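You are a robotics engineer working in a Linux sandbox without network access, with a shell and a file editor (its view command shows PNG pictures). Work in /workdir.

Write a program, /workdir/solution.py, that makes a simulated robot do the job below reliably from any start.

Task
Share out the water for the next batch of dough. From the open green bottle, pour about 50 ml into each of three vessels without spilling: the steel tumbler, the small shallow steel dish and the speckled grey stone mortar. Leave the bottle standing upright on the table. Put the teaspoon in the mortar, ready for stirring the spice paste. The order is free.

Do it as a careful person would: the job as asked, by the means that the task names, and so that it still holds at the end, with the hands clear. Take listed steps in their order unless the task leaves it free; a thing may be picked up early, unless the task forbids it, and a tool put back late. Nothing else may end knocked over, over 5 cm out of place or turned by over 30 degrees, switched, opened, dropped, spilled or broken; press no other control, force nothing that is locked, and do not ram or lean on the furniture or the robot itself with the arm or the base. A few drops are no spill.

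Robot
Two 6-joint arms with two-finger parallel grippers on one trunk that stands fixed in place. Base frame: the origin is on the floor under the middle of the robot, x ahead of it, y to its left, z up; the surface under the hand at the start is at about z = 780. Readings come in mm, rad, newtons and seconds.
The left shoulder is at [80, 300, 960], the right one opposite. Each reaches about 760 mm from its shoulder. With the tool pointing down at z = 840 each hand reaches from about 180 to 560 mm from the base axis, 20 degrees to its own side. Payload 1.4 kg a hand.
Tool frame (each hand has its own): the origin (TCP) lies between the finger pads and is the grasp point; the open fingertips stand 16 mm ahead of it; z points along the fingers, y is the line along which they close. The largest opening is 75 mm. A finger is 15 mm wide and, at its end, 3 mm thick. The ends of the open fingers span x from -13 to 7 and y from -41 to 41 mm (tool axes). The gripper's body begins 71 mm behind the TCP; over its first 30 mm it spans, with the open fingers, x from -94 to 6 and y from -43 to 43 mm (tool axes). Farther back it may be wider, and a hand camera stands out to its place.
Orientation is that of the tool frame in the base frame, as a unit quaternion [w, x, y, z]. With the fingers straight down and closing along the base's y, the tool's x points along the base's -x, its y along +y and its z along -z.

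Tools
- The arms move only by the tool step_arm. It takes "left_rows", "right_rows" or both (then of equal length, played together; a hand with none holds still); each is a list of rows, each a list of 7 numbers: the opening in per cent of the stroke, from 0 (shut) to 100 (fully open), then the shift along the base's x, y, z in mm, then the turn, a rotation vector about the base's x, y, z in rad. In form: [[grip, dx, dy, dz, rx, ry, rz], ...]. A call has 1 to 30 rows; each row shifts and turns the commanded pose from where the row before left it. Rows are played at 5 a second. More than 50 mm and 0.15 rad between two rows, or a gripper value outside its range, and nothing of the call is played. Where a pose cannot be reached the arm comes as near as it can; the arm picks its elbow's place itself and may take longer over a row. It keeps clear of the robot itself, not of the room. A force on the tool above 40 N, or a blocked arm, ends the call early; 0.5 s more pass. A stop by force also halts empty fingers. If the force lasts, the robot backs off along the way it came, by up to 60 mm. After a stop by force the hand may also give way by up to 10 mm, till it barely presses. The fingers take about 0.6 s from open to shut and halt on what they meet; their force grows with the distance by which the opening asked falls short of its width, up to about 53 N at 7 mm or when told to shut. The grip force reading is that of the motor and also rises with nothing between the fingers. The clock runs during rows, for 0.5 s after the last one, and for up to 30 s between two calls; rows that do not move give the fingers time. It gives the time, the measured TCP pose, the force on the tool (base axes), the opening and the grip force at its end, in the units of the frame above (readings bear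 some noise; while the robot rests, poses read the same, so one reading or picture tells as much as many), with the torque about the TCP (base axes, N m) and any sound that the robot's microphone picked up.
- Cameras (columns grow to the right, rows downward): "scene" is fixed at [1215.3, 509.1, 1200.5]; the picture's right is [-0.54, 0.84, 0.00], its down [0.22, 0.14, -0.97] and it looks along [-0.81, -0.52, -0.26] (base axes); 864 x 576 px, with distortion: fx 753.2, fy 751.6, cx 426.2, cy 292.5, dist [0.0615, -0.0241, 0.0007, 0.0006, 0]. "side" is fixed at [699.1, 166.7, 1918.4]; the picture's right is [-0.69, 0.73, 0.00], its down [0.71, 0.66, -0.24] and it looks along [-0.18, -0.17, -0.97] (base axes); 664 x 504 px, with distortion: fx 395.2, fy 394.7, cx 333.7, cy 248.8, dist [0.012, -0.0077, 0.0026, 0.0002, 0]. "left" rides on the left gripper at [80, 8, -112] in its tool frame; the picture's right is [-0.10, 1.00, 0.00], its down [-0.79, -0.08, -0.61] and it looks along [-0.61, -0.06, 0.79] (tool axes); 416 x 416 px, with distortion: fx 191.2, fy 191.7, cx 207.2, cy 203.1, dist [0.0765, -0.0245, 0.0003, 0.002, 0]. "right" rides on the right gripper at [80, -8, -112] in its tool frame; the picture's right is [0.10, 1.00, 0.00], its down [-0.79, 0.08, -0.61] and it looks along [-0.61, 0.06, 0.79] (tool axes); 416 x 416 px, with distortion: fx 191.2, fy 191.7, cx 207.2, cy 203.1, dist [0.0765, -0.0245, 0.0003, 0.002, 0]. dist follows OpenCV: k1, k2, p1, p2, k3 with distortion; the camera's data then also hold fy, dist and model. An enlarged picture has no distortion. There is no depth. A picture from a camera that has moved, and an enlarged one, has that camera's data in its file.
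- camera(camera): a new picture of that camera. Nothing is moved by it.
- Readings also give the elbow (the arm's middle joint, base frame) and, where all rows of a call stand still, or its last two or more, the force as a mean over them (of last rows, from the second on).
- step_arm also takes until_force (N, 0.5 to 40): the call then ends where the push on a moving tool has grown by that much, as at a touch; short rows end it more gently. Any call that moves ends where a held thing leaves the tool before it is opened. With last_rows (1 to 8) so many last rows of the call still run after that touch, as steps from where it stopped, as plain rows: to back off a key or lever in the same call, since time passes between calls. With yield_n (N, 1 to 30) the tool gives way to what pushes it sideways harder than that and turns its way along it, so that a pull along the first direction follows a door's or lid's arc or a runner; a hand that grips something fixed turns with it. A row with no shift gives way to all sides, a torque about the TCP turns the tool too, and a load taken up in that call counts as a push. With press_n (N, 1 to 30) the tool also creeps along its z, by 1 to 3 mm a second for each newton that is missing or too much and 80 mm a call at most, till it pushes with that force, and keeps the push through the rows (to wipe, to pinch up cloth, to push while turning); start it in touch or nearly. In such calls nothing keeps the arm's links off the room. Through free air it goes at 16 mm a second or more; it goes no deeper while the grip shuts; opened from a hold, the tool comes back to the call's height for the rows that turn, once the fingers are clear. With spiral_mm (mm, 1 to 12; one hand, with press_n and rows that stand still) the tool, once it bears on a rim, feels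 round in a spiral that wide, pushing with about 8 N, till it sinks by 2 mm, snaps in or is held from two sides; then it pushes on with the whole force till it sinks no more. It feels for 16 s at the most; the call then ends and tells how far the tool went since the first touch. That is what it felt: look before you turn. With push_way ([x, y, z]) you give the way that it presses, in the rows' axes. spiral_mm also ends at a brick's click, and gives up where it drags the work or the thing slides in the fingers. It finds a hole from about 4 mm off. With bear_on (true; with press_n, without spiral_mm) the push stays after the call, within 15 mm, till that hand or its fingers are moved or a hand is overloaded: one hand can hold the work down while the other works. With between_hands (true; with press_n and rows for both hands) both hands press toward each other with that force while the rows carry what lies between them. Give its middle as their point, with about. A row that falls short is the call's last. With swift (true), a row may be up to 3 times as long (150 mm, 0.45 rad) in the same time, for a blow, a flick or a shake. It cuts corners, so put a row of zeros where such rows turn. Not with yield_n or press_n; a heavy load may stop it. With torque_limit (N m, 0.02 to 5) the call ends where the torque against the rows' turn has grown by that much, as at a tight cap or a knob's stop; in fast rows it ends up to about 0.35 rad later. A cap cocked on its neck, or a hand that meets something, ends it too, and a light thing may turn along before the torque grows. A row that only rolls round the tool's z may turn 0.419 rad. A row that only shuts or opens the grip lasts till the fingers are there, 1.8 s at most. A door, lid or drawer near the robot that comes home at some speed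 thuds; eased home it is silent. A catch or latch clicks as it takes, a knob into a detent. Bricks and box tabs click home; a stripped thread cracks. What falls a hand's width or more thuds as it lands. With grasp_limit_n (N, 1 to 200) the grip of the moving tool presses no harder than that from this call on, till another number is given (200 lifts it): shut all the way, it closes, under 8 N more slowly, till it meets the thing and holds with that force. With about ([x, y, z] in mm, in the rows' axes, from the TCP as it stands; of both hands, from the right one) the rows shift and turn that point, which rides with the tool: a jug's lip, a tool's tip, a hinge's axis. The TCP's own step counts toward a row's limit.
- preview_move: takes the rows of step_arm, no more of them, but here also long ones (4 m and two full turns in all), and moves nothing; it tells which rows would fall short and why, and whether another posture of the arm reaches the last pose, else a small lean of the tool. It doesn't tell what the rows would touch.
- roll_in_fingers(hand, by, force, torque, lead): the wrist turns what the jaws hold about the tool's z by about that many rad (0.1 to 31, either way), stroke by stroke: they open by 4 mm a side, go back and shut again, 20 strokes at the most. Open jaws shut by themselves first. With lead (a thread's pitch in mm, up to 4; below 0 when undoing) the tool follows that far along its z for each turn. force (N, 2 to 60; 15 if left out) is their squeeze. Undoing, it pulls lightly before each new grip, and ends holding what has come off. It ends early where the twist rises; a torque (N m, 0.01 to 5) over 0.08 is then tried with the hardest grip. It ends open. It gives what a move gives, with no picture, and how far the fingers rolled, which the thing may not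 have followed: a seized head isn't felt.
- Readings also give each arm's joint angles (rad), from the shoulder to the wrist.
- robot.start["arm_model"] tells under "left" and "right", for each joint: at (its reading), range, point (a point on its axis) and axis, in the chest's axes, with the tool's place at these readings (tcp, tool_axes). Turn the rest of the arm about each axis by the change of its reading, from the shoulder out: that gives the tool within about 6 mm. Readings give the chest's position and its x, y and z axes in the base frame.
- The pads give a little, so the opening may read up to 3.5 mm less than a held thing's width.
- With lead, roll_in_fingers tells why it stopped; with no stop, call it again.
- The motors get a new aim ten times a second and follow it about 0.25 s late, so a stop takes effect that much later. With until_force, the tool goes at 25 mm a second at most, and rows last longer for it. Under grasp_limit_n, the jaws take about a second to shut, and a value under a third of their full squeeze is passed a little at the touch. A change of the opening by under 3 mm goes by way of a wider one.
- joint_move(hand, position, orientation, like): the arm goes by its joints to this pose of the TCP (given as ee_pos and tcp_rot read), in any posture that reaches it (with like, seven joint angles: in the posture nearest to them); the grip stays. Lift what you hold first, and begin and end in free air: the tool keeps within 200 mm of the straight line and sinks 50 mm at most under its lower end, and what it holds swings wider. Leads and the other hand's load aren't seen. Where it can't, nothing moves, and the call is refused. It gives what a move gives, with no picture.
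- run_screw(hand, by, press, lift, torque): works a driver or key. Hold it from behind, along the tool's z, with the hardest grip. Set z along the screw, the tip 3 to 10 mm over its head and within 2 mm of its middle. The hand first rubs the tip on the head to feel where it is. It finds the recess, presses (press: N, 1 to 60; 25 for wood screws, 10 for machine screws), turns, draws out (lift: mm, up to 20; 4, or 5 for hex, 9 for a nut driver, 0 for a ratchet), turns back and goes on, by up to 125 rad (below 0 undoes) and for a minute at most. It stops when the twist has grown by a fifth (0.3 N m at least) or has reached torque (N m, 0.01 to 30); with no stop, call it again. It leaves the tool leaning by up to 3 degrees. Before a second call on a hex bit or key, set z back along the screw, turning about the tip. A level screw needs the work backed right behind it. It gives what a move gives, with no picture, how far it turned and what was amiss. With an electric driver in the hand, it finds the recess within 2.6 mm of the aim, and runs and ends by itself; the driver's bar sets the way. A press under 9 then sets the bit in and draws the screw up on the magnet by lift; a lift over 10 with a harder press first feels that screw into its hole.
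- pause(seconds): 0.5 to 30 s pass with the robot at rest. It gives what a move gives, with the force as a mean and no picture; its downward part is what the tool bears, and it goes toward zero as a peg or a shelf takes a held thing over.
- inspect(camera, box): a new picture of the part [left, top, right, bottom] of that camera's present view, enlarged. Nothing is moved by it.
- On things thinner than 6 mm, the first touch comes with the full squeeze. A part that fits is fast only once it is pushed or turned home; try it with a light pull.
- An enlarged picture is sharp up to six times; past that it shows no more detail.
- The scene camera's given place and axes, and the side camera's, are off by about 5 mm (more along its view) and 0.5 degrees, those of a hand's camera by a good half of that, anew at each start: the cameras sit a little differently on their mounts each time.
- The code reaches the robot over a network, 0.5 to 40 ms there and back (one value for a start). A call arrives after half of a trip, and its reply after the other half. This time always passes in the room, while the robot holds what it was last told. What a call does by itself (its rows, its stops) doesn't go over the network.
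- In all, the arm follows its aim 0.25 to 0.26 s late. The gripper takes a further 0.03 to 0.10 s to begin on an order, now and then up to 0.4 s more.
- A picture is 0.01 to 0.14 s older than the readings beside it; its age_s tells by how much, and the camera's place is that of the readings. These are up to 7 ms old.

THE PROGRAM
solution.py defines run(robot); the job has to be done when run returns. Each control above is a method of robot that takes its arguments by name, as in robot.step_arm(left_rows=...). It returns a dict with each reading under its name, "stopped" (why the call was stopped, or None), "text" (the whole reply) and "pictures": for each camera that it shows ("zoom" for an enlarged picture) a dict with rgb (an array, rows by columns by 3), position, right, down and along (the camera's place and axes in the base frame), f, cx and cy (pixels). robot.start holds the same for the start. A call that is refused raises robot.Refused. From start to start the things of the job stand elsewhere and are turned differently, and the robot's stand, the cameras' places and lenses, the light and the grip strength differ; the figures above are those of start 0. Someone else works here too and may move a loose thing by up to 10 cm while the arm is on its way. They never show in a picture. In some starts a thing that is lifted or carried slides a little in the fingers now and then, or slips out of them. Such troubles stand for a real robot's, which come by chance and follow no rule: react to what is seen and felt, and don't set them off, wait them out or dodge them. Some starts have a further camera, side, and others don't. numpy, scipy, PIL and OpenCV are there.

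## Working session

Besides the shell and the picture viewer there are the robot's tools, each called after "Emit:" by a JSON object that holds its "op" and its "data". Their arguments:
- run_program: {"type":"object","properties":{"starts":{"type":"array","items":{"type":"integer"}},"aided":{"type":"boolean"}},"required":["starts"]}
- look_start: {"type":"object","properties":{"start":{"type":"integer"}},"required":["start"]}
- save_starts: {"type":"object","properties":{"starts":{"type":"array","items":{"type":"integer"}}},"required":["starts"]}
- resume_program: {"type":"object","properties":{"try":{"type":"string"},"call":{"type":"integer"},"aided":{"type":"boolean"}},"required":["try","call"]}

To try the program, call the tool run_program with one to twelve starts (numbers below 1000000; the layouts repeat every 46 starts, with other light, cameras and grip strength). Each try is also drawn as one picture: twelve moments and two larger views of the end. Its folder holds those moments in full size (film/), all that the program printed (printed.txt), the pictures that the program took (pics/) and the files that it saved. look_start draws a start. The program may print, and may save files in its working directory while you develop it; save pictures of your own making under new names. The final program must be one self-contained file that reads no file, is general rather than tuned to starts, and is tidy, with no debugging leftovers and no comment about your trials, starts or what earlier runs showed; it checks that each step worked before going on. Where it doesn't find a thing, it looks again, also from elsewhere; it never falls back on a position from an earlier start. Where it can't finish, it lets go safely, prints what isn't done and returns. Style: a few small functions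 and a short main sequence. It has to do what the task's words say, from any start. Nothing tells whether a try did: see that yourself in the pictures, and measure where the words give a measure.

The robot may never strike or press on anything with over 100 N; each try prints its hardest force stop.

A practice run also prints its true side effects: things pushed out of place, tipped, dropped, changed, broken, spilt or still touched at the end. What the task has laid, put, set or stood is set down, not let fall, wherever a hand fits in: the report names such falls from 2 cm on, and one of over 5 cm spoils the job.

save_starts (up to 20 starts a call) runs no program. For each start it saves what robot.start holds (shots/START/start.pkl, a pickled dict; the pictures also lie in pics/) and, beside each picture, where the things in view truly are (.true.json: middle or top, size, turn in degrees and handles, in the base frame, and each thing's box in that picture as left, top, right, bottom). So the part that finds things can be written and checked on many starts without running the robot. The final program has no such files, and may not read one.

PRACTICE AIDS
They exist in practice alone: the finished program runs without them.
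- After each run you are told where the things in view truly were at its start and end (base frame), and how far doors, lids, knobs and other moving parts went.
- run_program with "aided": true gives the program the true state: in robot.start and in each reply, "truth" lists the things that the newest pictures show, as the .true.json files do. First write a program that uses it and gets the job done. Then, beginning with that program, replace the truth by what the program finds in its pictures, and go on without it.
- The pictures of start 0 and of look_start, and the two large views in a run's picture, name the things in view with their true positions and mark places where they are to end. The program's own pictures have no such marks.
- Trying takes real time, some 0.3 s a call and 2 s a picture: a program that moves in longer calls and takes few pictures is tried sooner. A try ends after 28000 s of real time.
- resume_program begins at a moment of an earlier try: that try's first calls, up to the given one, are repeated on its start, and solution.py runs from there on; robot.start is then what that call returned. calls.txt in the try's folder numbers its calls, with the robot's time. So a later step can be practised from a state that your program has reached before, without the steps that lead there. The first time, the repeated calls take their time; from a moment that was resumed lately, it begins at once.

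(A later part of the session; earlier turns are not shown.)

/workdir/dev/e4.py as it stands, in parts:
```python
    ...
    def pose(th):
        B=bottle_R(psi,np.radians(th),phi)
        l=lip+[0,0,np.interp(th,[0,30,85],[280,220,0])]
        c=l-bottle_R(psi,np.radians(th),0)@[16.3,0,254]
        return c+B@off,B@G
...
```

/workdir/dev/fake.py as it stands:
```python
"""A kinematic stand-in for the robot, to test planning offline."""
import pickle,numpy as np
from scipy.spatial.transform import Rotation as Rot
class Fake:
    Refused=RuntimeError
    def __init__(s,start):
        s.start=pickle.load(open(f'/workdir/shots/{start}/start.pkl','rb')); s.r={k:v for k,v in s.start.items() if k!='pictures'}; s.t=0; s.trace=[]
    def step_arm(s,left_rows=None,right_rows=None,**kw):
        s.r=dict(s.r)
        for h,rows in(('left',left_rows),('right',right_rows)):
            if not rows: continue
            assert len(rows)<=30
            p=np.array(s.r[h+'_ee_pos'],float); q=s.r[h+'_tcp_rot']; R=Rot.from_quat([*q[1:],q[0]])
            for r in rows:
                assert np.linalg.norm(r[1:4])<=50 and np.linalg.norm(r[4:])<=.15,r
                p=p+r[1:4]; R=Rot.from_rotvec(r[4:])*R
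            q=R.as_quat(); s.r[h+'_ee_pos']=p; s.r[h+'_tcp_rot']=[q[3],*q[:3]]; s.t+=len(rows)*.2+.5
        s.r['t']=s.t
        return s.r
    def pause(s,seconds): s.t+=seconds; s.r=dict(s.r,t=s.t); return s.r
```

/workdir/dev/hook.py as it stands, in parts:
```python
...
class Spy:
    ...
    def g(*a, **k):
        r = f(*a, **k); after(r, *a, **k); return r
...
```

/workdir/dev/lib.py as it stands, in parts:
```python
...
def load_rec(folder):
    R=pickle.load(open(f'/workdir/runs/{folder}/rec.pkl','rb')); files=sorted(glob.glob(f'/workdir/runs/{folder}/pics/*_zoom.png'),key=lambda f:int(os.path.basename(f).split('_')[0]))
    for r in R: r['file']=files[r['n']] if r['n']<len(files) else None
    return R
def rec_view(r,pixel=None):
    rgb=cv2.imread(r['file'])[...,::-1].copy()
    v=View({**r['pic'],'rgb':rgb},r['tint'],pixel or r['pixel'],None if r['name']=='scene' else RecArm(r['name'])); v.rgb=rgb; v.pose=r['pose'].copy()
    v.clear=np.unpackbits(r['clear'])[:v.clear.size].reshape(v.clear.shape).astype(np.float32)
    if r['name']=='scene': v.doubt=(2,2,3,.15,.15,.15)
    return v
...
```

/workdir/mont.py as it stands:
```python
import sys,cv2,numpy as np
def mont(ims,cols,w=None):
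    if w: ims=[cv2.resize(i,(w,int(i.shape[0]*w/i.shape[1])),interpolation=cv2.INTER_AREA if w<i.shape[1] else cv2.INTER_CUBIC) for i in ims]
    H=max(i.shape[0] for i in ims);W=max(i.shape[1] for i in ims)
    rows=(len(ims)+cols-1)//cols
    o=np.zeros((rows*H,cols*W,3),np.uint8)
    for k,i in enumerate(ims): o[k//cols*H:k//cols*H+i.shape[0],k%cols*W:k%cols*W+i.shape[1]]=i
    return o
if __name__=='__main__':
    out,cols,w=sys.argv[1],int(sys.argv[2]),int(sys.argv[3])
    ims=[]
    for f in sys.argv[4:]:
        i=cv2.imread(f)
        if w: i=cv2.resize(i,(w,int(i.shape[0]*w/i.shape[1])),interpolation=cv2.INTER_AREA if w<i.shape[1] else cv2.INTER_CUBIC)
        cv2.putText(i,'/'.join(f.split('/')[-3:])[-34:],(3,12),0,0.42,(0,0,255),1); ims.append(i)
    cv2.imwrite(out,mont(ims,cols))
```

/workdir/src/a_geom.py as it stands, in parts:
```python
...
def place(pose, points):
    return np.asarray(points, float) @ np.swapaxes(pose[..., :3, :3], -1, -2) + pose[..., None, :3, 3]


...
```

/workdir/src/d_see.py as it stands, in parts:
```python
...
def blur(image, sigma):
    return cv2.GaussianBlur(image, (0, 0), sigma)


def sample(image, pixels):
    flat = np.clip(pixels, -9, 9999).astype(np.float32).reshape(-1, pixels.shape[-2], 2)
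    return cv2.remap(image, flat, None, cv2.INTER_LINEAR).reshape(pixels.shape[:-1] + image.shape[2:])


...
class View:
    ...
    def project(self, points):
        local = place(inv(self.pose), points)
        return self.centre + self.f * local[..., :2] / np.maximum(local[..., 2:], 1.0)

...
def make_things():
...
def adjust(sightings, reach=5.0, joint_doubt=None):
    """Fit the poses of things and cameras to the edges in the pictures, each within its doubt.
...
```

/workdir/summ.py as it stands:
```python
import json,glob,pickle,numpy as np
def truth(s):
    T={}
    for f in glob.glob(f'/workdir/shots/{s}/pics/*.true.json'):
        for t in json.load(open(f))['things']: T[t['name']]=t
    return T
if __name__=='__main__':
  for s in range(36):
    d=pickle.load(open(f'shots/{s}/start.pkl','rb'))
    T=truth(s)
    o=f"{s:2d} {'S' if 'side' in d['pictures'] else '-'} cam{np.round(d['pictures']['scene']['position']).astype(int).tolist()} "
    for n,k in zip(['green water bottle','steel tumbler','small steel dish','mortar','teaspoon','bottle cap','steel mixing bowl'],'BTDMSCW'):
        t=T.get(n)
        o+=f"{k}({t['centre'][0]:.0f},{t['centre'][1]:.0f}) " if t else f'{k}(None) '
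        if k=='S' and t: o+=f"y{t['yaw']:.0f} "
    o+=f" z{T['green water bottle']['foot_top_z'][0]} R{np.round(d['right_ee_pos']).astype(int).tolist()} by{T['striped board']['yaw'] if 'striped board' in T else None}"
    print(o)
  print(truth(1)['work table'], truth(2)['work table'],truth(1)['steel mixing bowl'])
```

View /workdir/v/aim.png

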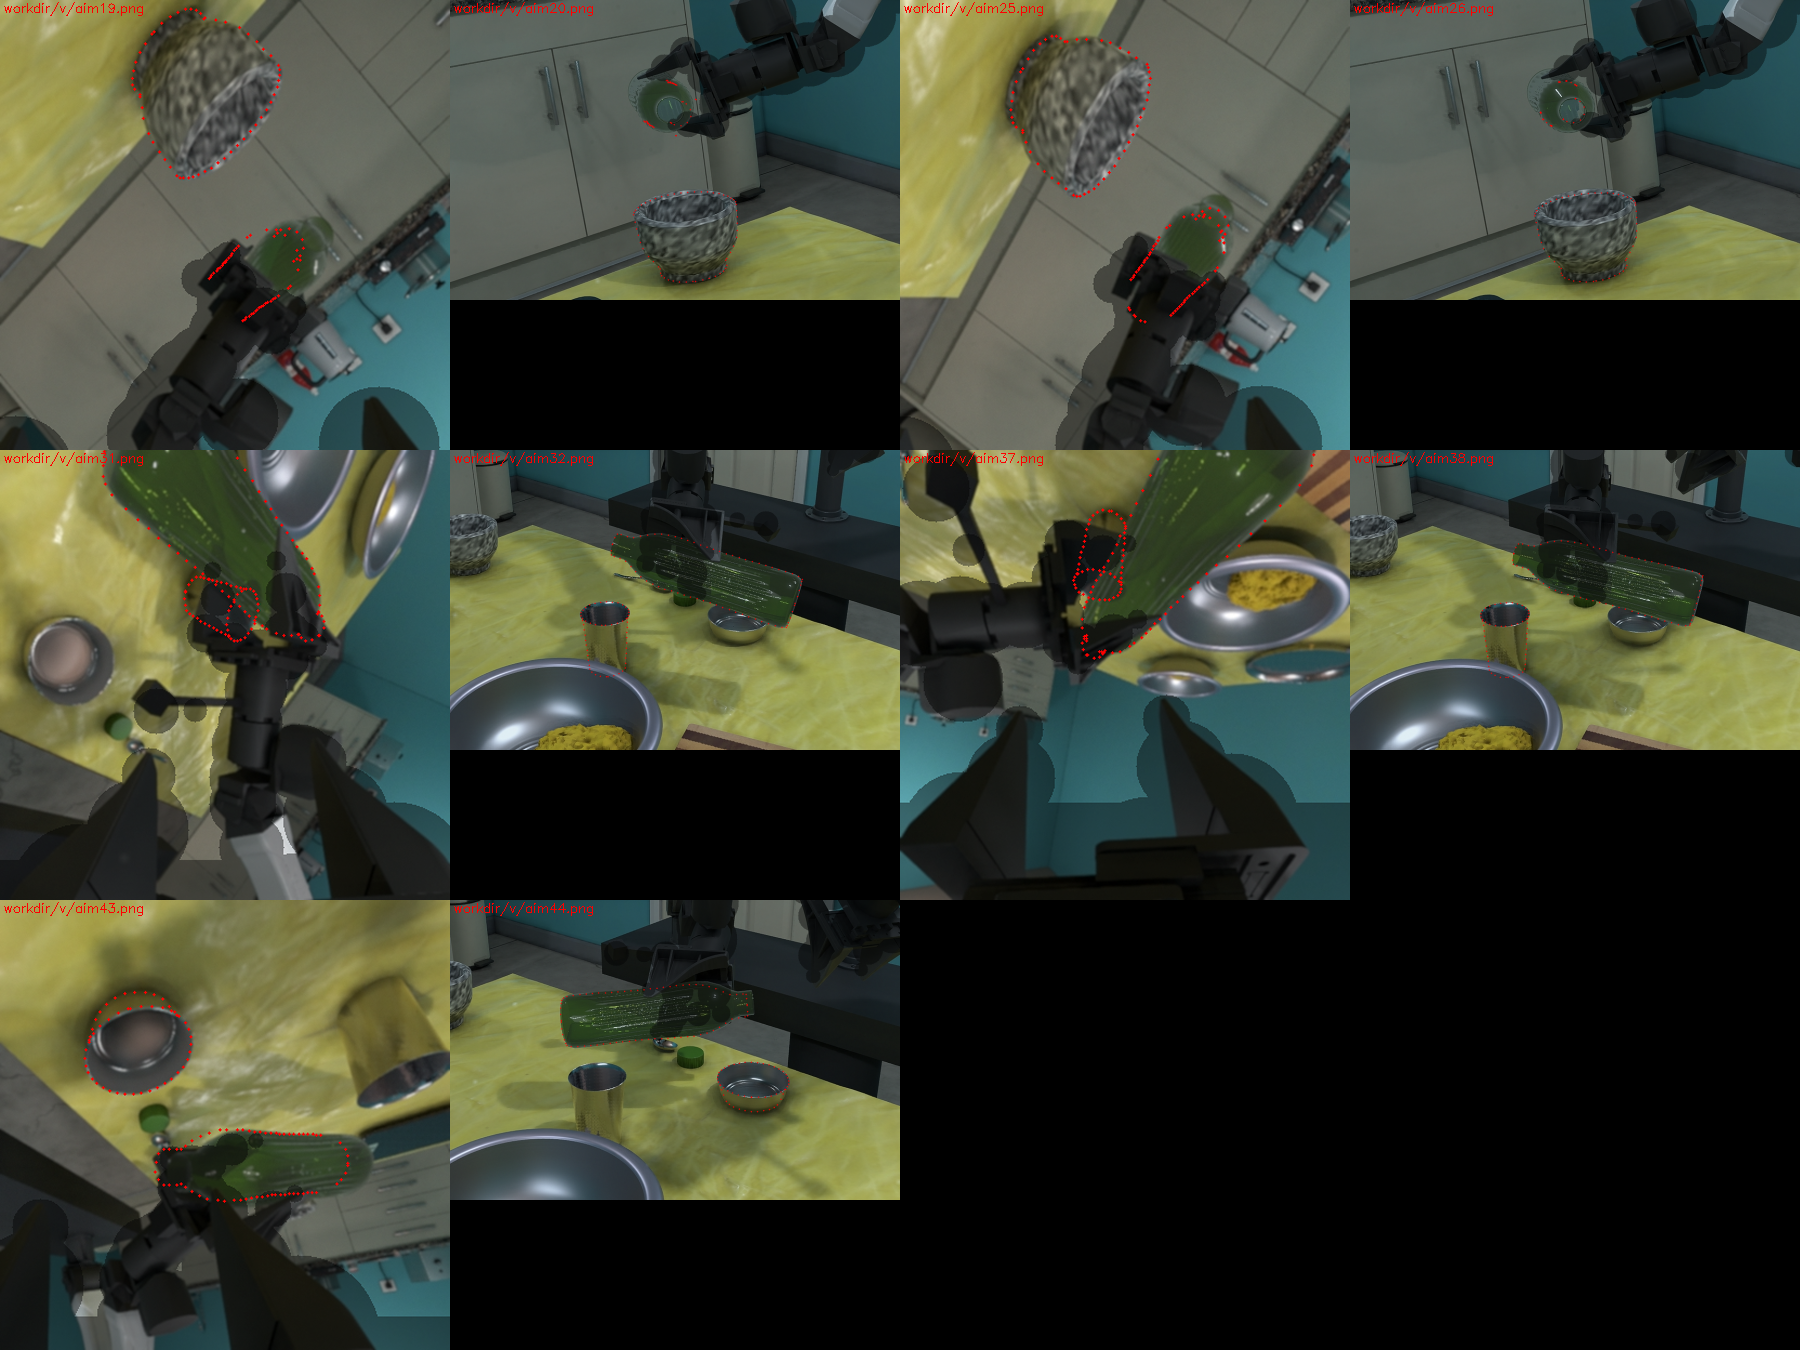

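```bash
cd /workdir/dev && cat t_err2.py; python3 t_err2.py 2>&1 | tail -30; grep -il sound ../runs/*/printed.txt; cat > t_gpics.py <<'E'
from lib import *
fs=[]
for folder in sys.argv[2:]:
    fs+=[r['file'] for r in load_rec(folder) if r['by'][-1]=='read_water' and (r['name']=='scene')==(sys.argv[1]=='scene')]
os.system('python3 /workdir/mont.py /workdir/v/g.png 6 300 '+' '.join(fs))
E
python3 t_gpics.py hand 010_start35 010_start3 010_start0 010_start1
```

```text
from lib import *
X,Y=combinations(np.arange(200,900,6.),np.arange(-620,621,6.)); SP=np.c_[X,Y,X*0+TABLE][np.hypot(X-60,np.abs(Y)-300)<830]
rows=[];lk={}
for s in range(12):
    views,arms=survey_views(s); P=true_poses(s)
    th=make_things(); near=lambda n:SP[norm(SP-P[n][:3,3],axis=1)<130]
    S=[x for n,t in th.items() for x in locate(views,t,near(n),4)]
    for n,t in th.items(): t.pose=P[n]; t.doubt=(.3,.3,0,0,0,0)
    g={v:v.pose for v in views}
    for v in views:
        if v.arm: v.doubt=(20,20,20,5,5,5)
    adjust(S)
    for k,v in enumerate(views):
        for n,t in th.items():
            _,px,_,sh=t.outline(v,t.pose)
            if (sh*sample(v.clear,px)).sum()>.8*sh.sum(): lk.setdefault(n,[]).append(t.likeness(v,t.pose))
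        n=sum(x[0] is v for x in S)
        if v.arm and n>=3:
            T0=g[v]@inv(v.arm.mount); T1=v.pose@inv(v.arm.mount); e=inv(T0)@T1
            rows.append([s,k,*e[:3,3],*np.degrees(Rotation.from_matrix(e[:3,:3]).as_rotvec()),*v.joints,*(T1-T0)[:3,3]])
            if s<4: print(np.array(rows[-1][:8]),np.array(rows[-1][-3:]))
rows=np.array(rows); np.save('/tmp/rows.npy',rows)
print('mean',rows[:,2:8].mean(0),'std',rows[:,2:8].std(0),'base',rows[:,-3:].mean(0),rows[:,-3:].std(0))
A=np.c_[np.radians(rows[:,5:8]),np.ones(len(rows))]; c=np.linalg.lstsq(A,rows[:,2:5],rcond=None)[0]; print(c,(rows[:,2:5]-A@c).std(0))
for n,v in lk.items(): print(n,np.percentile(v,[5,25,50,75,95]))
[  0.     7.   -10.15  -4.21   3.32   1.09   0.51   2.08] [-3.89 -9.75 -4.65]
[ 1.    0.   -0.82  9.02 -4.89  0.24 -2.35  0.16] [-5.14  6.19  6.42]
[ 1.    1.   -1.59  8.34 -9.01  0.14 -2.83  0.1 ] [-7.36  4.81  8.72]
[ 1.    3.   -0.11  5.88 -7.32  2.07  0.18  0.43] [-8.57 -1.51  3.54]
[ 1.    4.   -2.83 -1.62 -3.29 -0.89  0.23 -0.08] [ 0.04 -0.64  4.58]
[ 1.    5.   -3.91 -0.5  -9.25 -0.77 -0.27  0.02] [-2.92  1.94  9.42]
[ 1.    6.   -4.72  1.75 -1.77  0.46  0.61 -0.39] [-4.46 -2.24  1.89]
[ 1.    7.   -6.56 -2.05 -5.85 -0.88  0.95  0.01] [-5.7  -5.5   4.32]
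[ 2.    0.    7.31 -1.99 -3.82  2.02 -0.02  2.73] [-6.86 -4.67 -1.79]
[  2.     1.     5.32  -5.43 -10.89   1.09   0.14   2.72] [-8.35 -9.68  3.58]
[ 2.    3.    3.22  3.6  -8.71 -1.09  1.58  2.52] [-6.62 -4.67  5.8 ]
[ 2.    4.   -0.51  2.97  3.55  0.09  1.69  0.21] [ 3.25  1.11 -3.15]
[2.   5.   0.85 1.44 0.67 0.41 0.86 0.13] [ 0.32  1.26 -1.25]
[ 2.    7.   -2.49 -0.4   3.92  1.29 -0.95  0.56] [ 1.08 -2.83 -3.54]
[ 3.    0.    6.16  6.64 -3.55 -0.63 -0.87  1.15] [-9.1   3.38  0.68]
[ 3.    1.    2.61  8.02 -6.43 -0.53 -1.02  1.32] [-8.66  4.72  3.92]
[ 3.    3.    1.9   4.94 -2.12  0.53 -0.85  1.27] [-4.94 -2.79 -0.6 ]
[ 3.    4.    4.73  9.31  7.27 -0.72  3.43 -1.95] [  3.35   6.18 -10.6 ]
[ 3.    5.    4.43  2.06  3.13 -0.19  2.87 -1.74] [-0.59  1.7  -5.52]
[  3.     6.     0.99 -21.55   9.59   2.4   -0.79  -1.6 ] [ -1.26  11.67 -20.48]
mean [-0.09  1.06 -2.9   0.21 -0.34  0.3 ] std [5.14 6.3  6.25 1.59 1.92 1.79] base [-3.77  0.16  1.09] [4.61 5.14 7.19]
[[ 32.69 -95.56  33.78]
 [ 21.1   10.12  72.85]
 [ -9.93  58.75   8.44]
 [ -0.03   1.16  -2.64]] [5.01 5.62 5.68]
tumbler [0.06 0.53 0.7  0.77 0.81]
dish [0.42 0.82 0.86 0.91 0.96]
bottle [0.7  0.87 0.93 0.97 1.  ]
mortar [0.21 0.46 0.57 0.75 0.82]
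spoon [0.   0.23 0.49 0.76 0.87]
```

View /workdir/v/g.png

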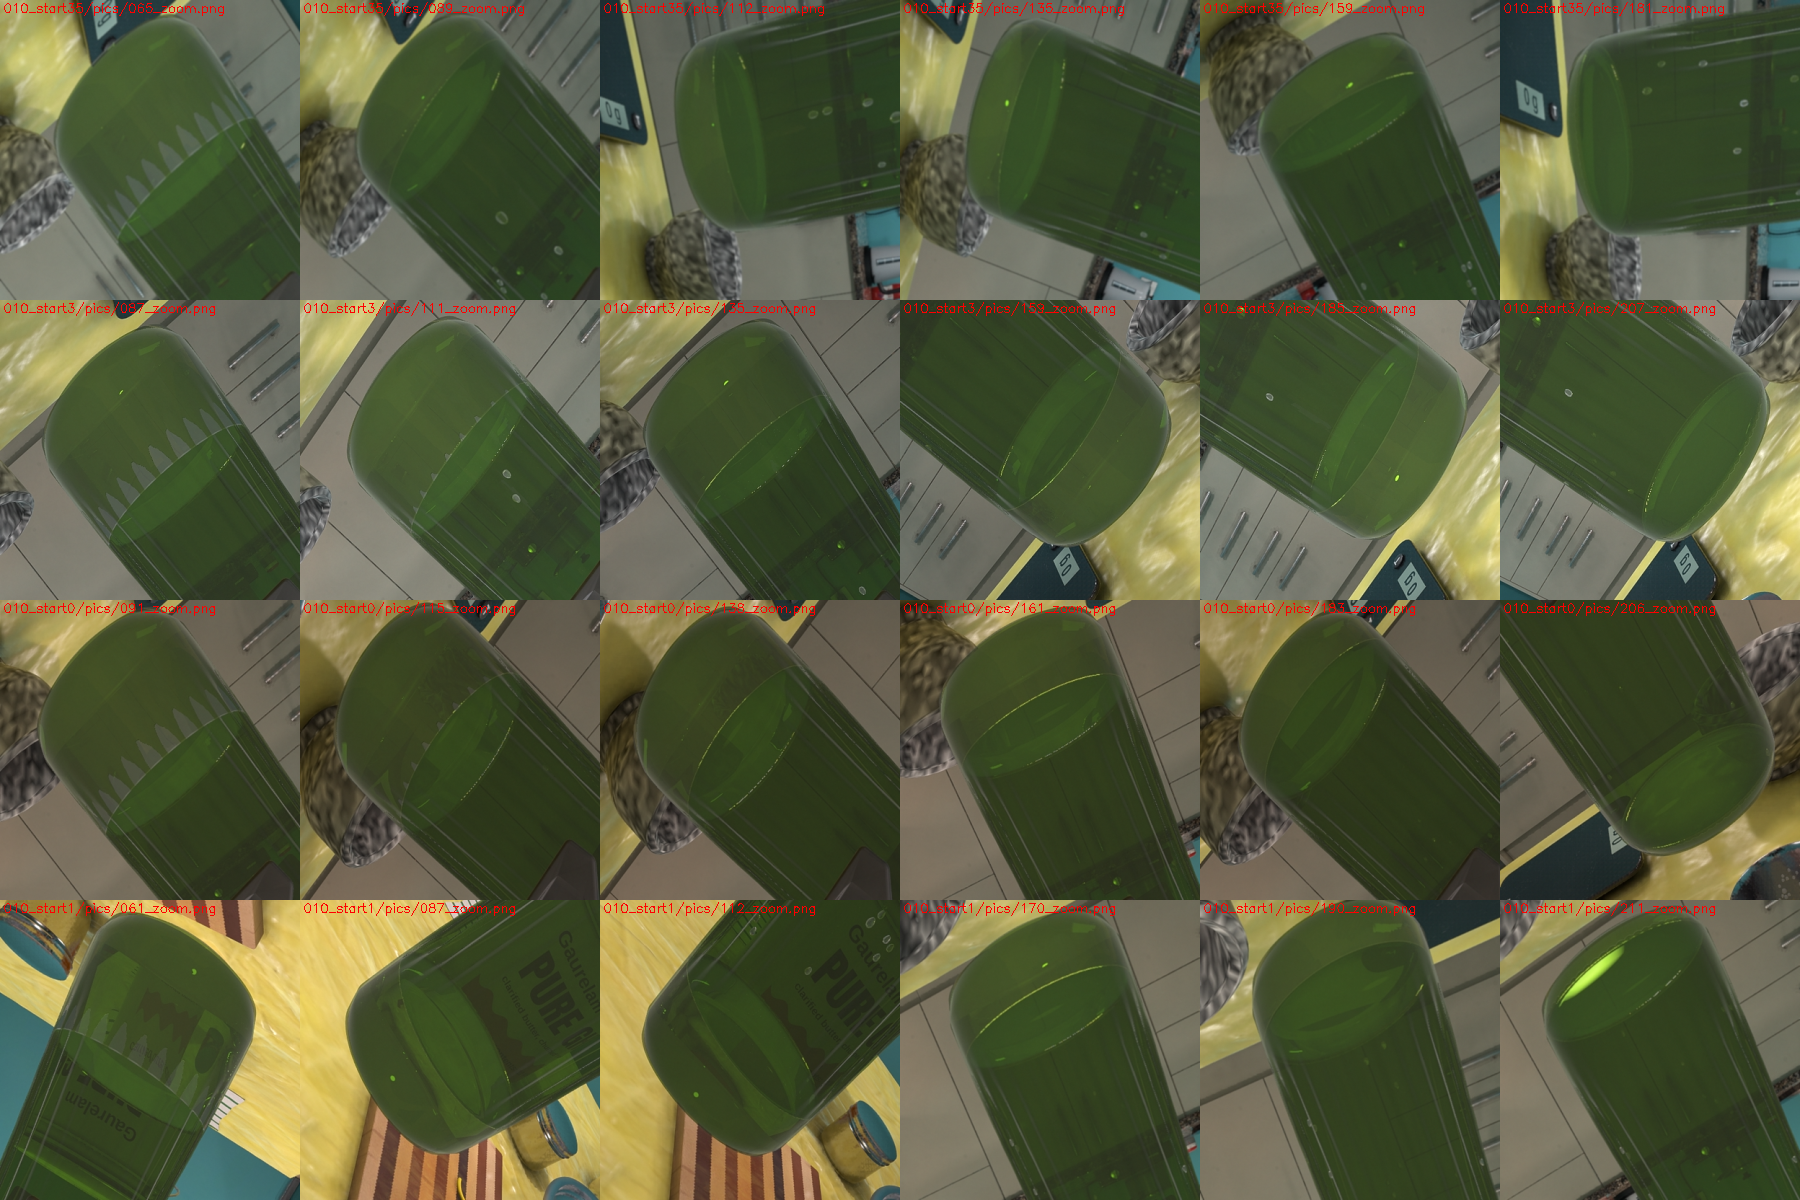

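```bash
cd /workdir/dev && python3 t_gpics.py scene 010_start35 010_start3 010_start0 010_start1
```

```text
(no output)
```

View /workdir/v/g.png

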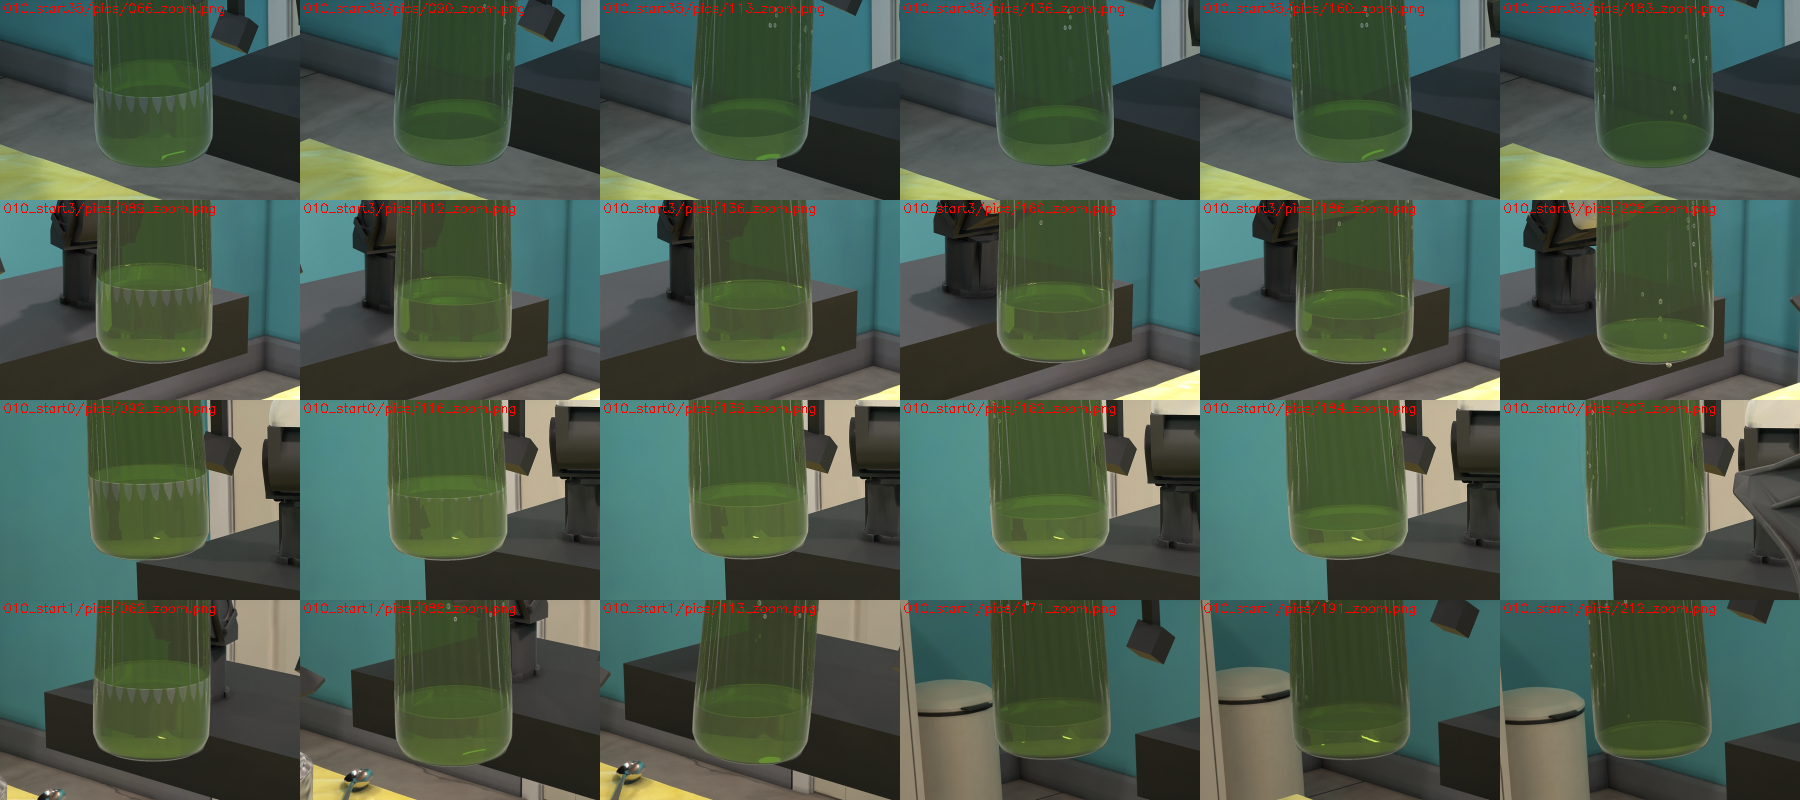

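```bash
cd /workdir/dev && cat > t_level0.py <<'E'
from lib import *
import matplotlib; matplotlib.use('Agg'); import matplotlib.pyplot as plt
cases=[]
for folder in sys.argv[1:]:
    R=load_rec(folder)
    for k,r in enumerate(R):
        if r['by'][-1]=='read_water' and r['name']!='scene':
            views=[rec_view(q) for q in R[k:k+2]]; b=make_things()['bottle']; b.pose=r['things']['bottle']; b.doubt=(3,3,3,.5,.5,0)
            adjust([(v,b,b.pose) for v in views],4)
            H=np.arange(-2,56,.25); out=[]
            for v in views:
                c=place(b.pose,np.c_[H*0,H*0,H]); e=v.pose[:3,3]-c[80]; a0=np.arctan2(e[1],e[0])
                rad=np.interp(H,[0,4,10,43],[28,32,34.8,34.8])
                for off in (0,np.pi):
                    a=a0+off+np.radians(np.linspace(-60,60,60)); P=c[:,None]+rad[:,None,None]*np.c_[np.cos(a),np.sin(a),a*0]
                    out.append(sample(blur(v.rgb.astype(np.float32),1),v.project(P)))
            cases.append(out)
pickle.dump(cases,open('/tmp/cases.pkl','wb'))
rows=[]
for out in cases:
    im=np.hstack([np.clip((o-np.median(o,axis=(0,1)))*5+128,0,255) for o in out]+[np.zeros((len(H),8,3))])[::-1]; rows.append(im)
im=np.vstack([np.hstack(rows[i:i+6]) for i in range(0,len(rows),6)]); cv2.imwrite('/workdir/v/g.png',im[...,::-1])
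E
python3 t_level0.py 010_start35 010_start3 010_start0 010_start1
```

```text
Traceback (most recent call last):
  File "/workdir/dev/t_level0.py", line 2, in <module>
    import matplotlib; matplotlib.use('Agg'); import matplotlib.pyplot as plt
    ^^^^^^^^^^^^^^^^^
ModuleNotFoundError: No module named 'matplotlib'
```

View /workdir/v/g.png

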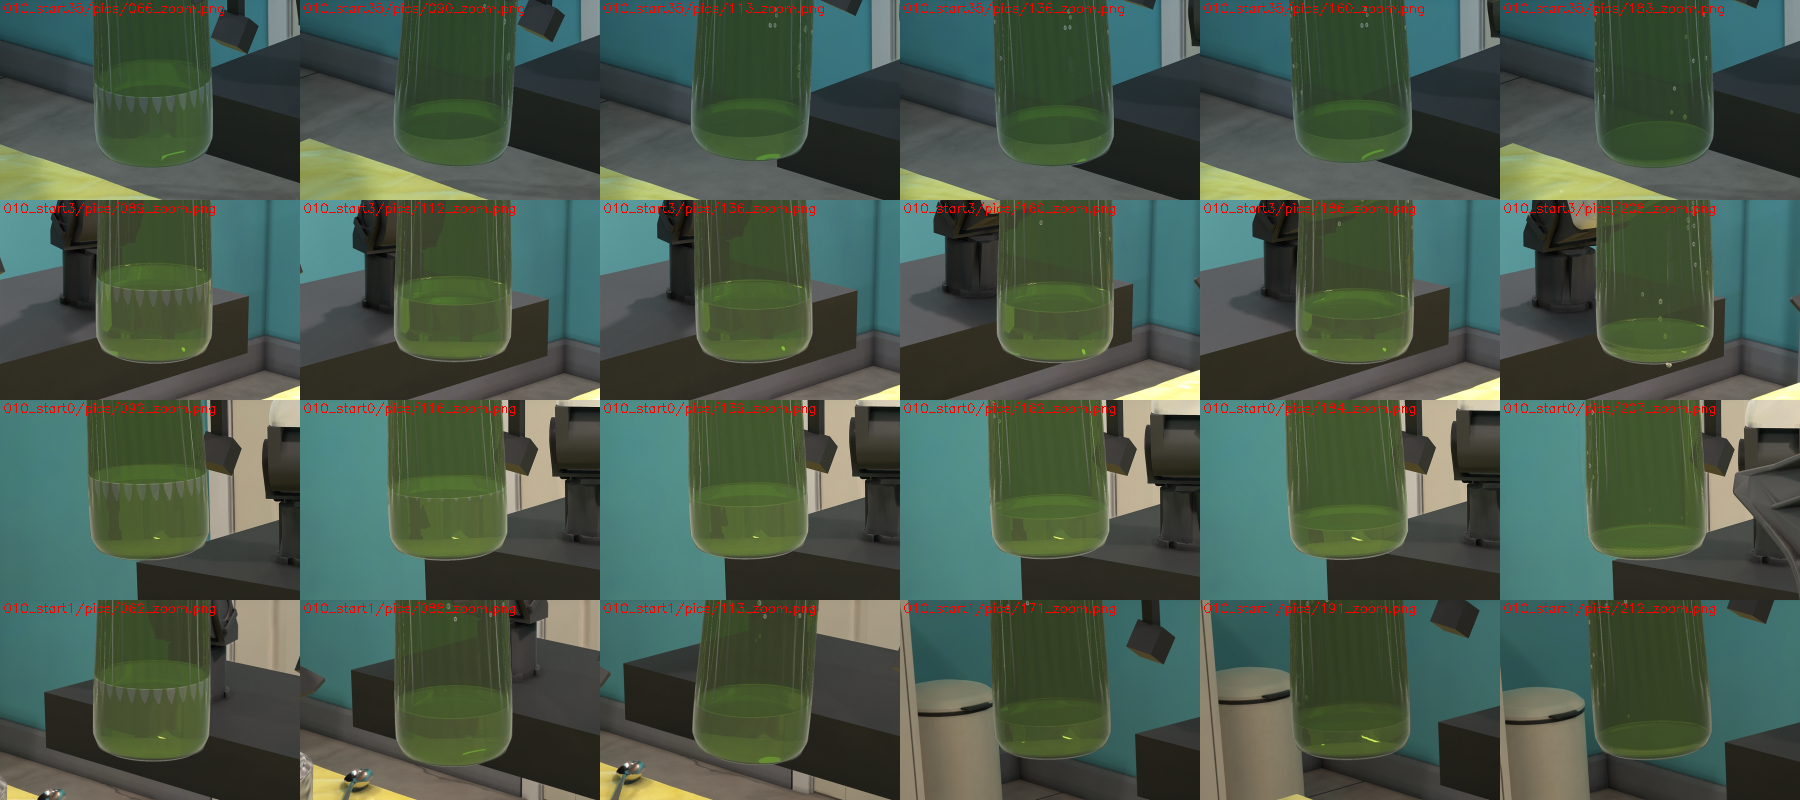

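```bash
cd /workdir/dev && sed -i '/matplotlib/d' t_level0.py && python3 t_level0.py 010_start35 010_start3 010_start0 010_start1
```

```text
[ WARN:0@18.275] global loadsave.cpp:1063 imwrite_ Unsupported depth image for selected encoder is fallbacked to CV_8U.
```

View /workdir/v/g.png

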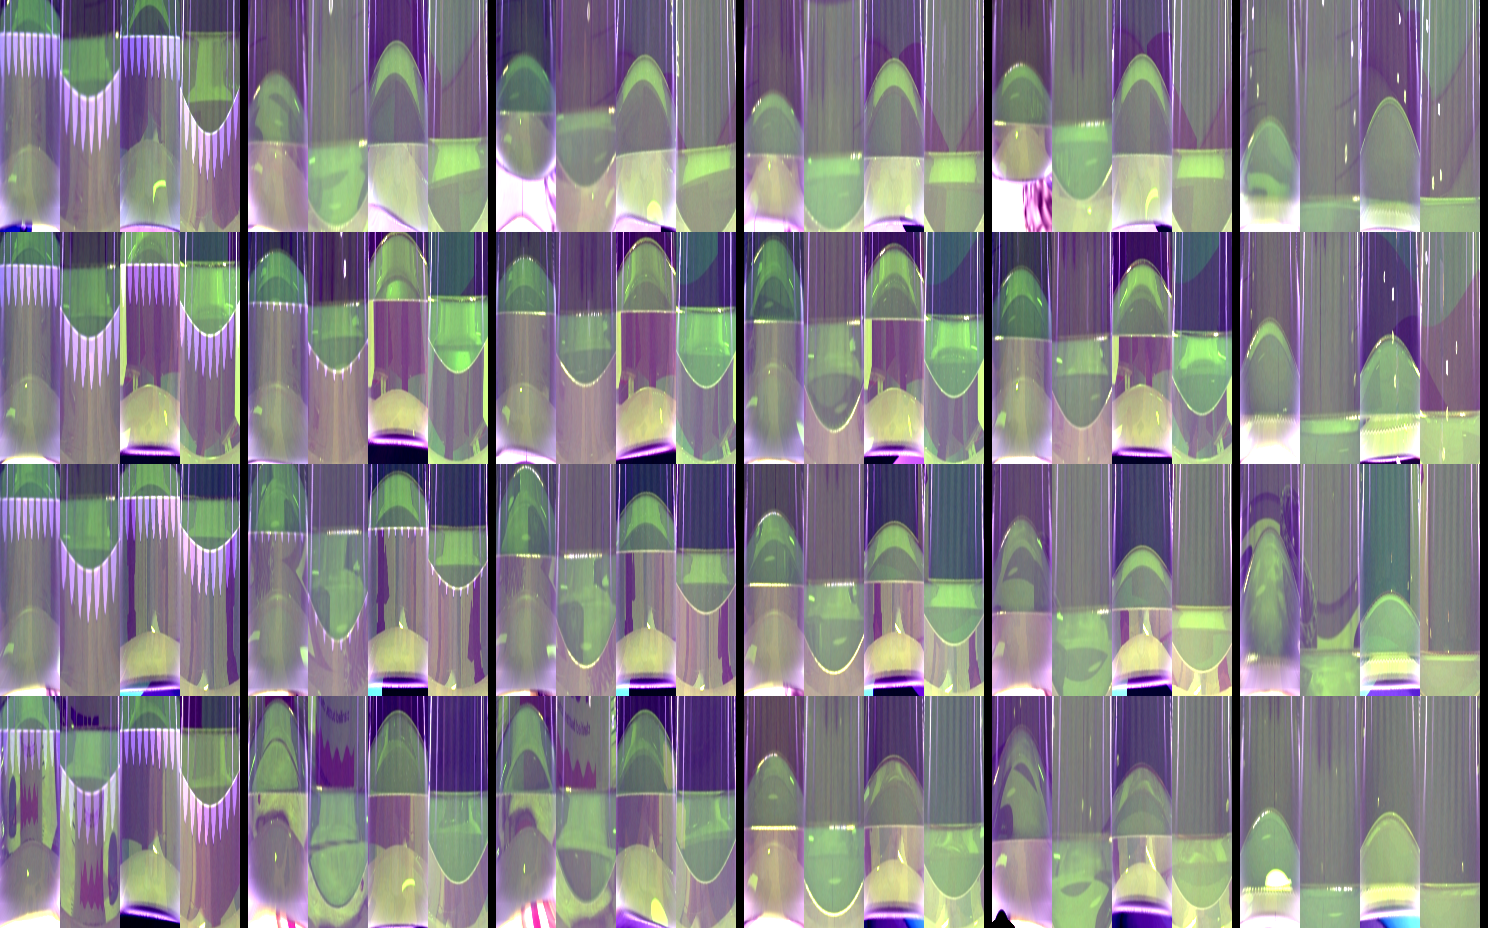

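```bash
cd /workdir && ls runs/008_start1 runs/007_start35; for r in 008_start1 008_start17 007_start35; do ls runs/$r/pics/*.png | sed 's/.*\///; s/.png//' | tr '\n' ' '; echo; done; ls runs/010_start0/pics | grep -v zoom | head -20; cat dev/e6.py
```

```text
runs/007_start35:
calls.txt
film
film.png
pics
printed.txt
solution.py

runs/008_start1:
calls.txt
film
film.png
pics
printed.txt
solution.py
survey.pkl
000_left 000_right 000_scene 000_side 008_right 009_left 010_scene 011_side 014_right 015_left 
000_left 000_right 000_scene 000_side 008_right 009_left 010_scene 011_side 014_right 015_left 
000_left 000_right 000_scene 000_side 011_zoom 012_zoom 018_zoom 020_zoom 021_zoom 024_zoom 026_zoom 027_zoom 030_zoom 032_zoom 033_zoom 036_zoom 038_zoom 039_zoom 042_zoom 044_zoom 045_zoom 048_zoom 050_zoom 051_zoom 054_zoom 056_zoom 057_zoom 060_zoom 062_zoom 063_zoom 066_zoom 068_zoom 069_zoom 075_zoom 076_zoom 077_zoom 
000_left.json
000_left.png
000_right.json
000_right.png
000_scene.json
000_scene.png
000_side.json
000_side.png
import pickle
def rise(arm):
    up=shift(z=95)@arm.tool
    arm.move(up, shift(*up[:2,3],1095)@turn('y',140))
def run(robot,fake=False):
    L,R=Arm(robot,'left'),Arm(robot,'right')
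    blocks={**fixed_blocks(),'unknown':block(GRID_X>200,1040)}
    PARK=[-35,-25,75,70,0,0]
    for a in (L,R): rise(a)
    out=[]
    def shot(name,box,tag):
        if fake: return
        r=robot.inspect(camera=name,box=box); out.append(dict(tag=tag,name=name,pic=r['pictures']['zoom'],truth=r['truth'],balls={a.name:a.balls() for a in (L,R)},tool={a.name:a.tool for a in (L,R)}))
    L.travel(L.mirrored(PARK),blocks,R.balls())
    for a,o in((R,L),(L,R)):
        for k,q in enumerate([(25,-5,52,95,-10,10),(15,-40,82,96,-10,0),(50,-23,69,96,-5,-108),(3,-18,74,96,-5,-95)]):
            a.travel(a.mirrored(q),blocks,o.balls())
            shot(a.name,[0,0,416,172],k)
        a.travel(a.mirrored(PARK),blocks,o.balls())
    shot('scene',[0,0,864,576],0); shot('side',[0,0,664,504],0)
    if not fake: pickle.dump(out,open('survey.pkl','wb'))
```

```bash
cd /workdir && python3 mont.py v/g.png 6 300 $(ls runs/007_start35/pics/*_zoom.png | head -18); grep -n "inspect" runs/007_start35/solution.py | tail -8
```

```text
89:    r=robot.inspect(camera=name,box=box)
123:        robot.inspect(camera='right',box=[100,0,316,200])
```

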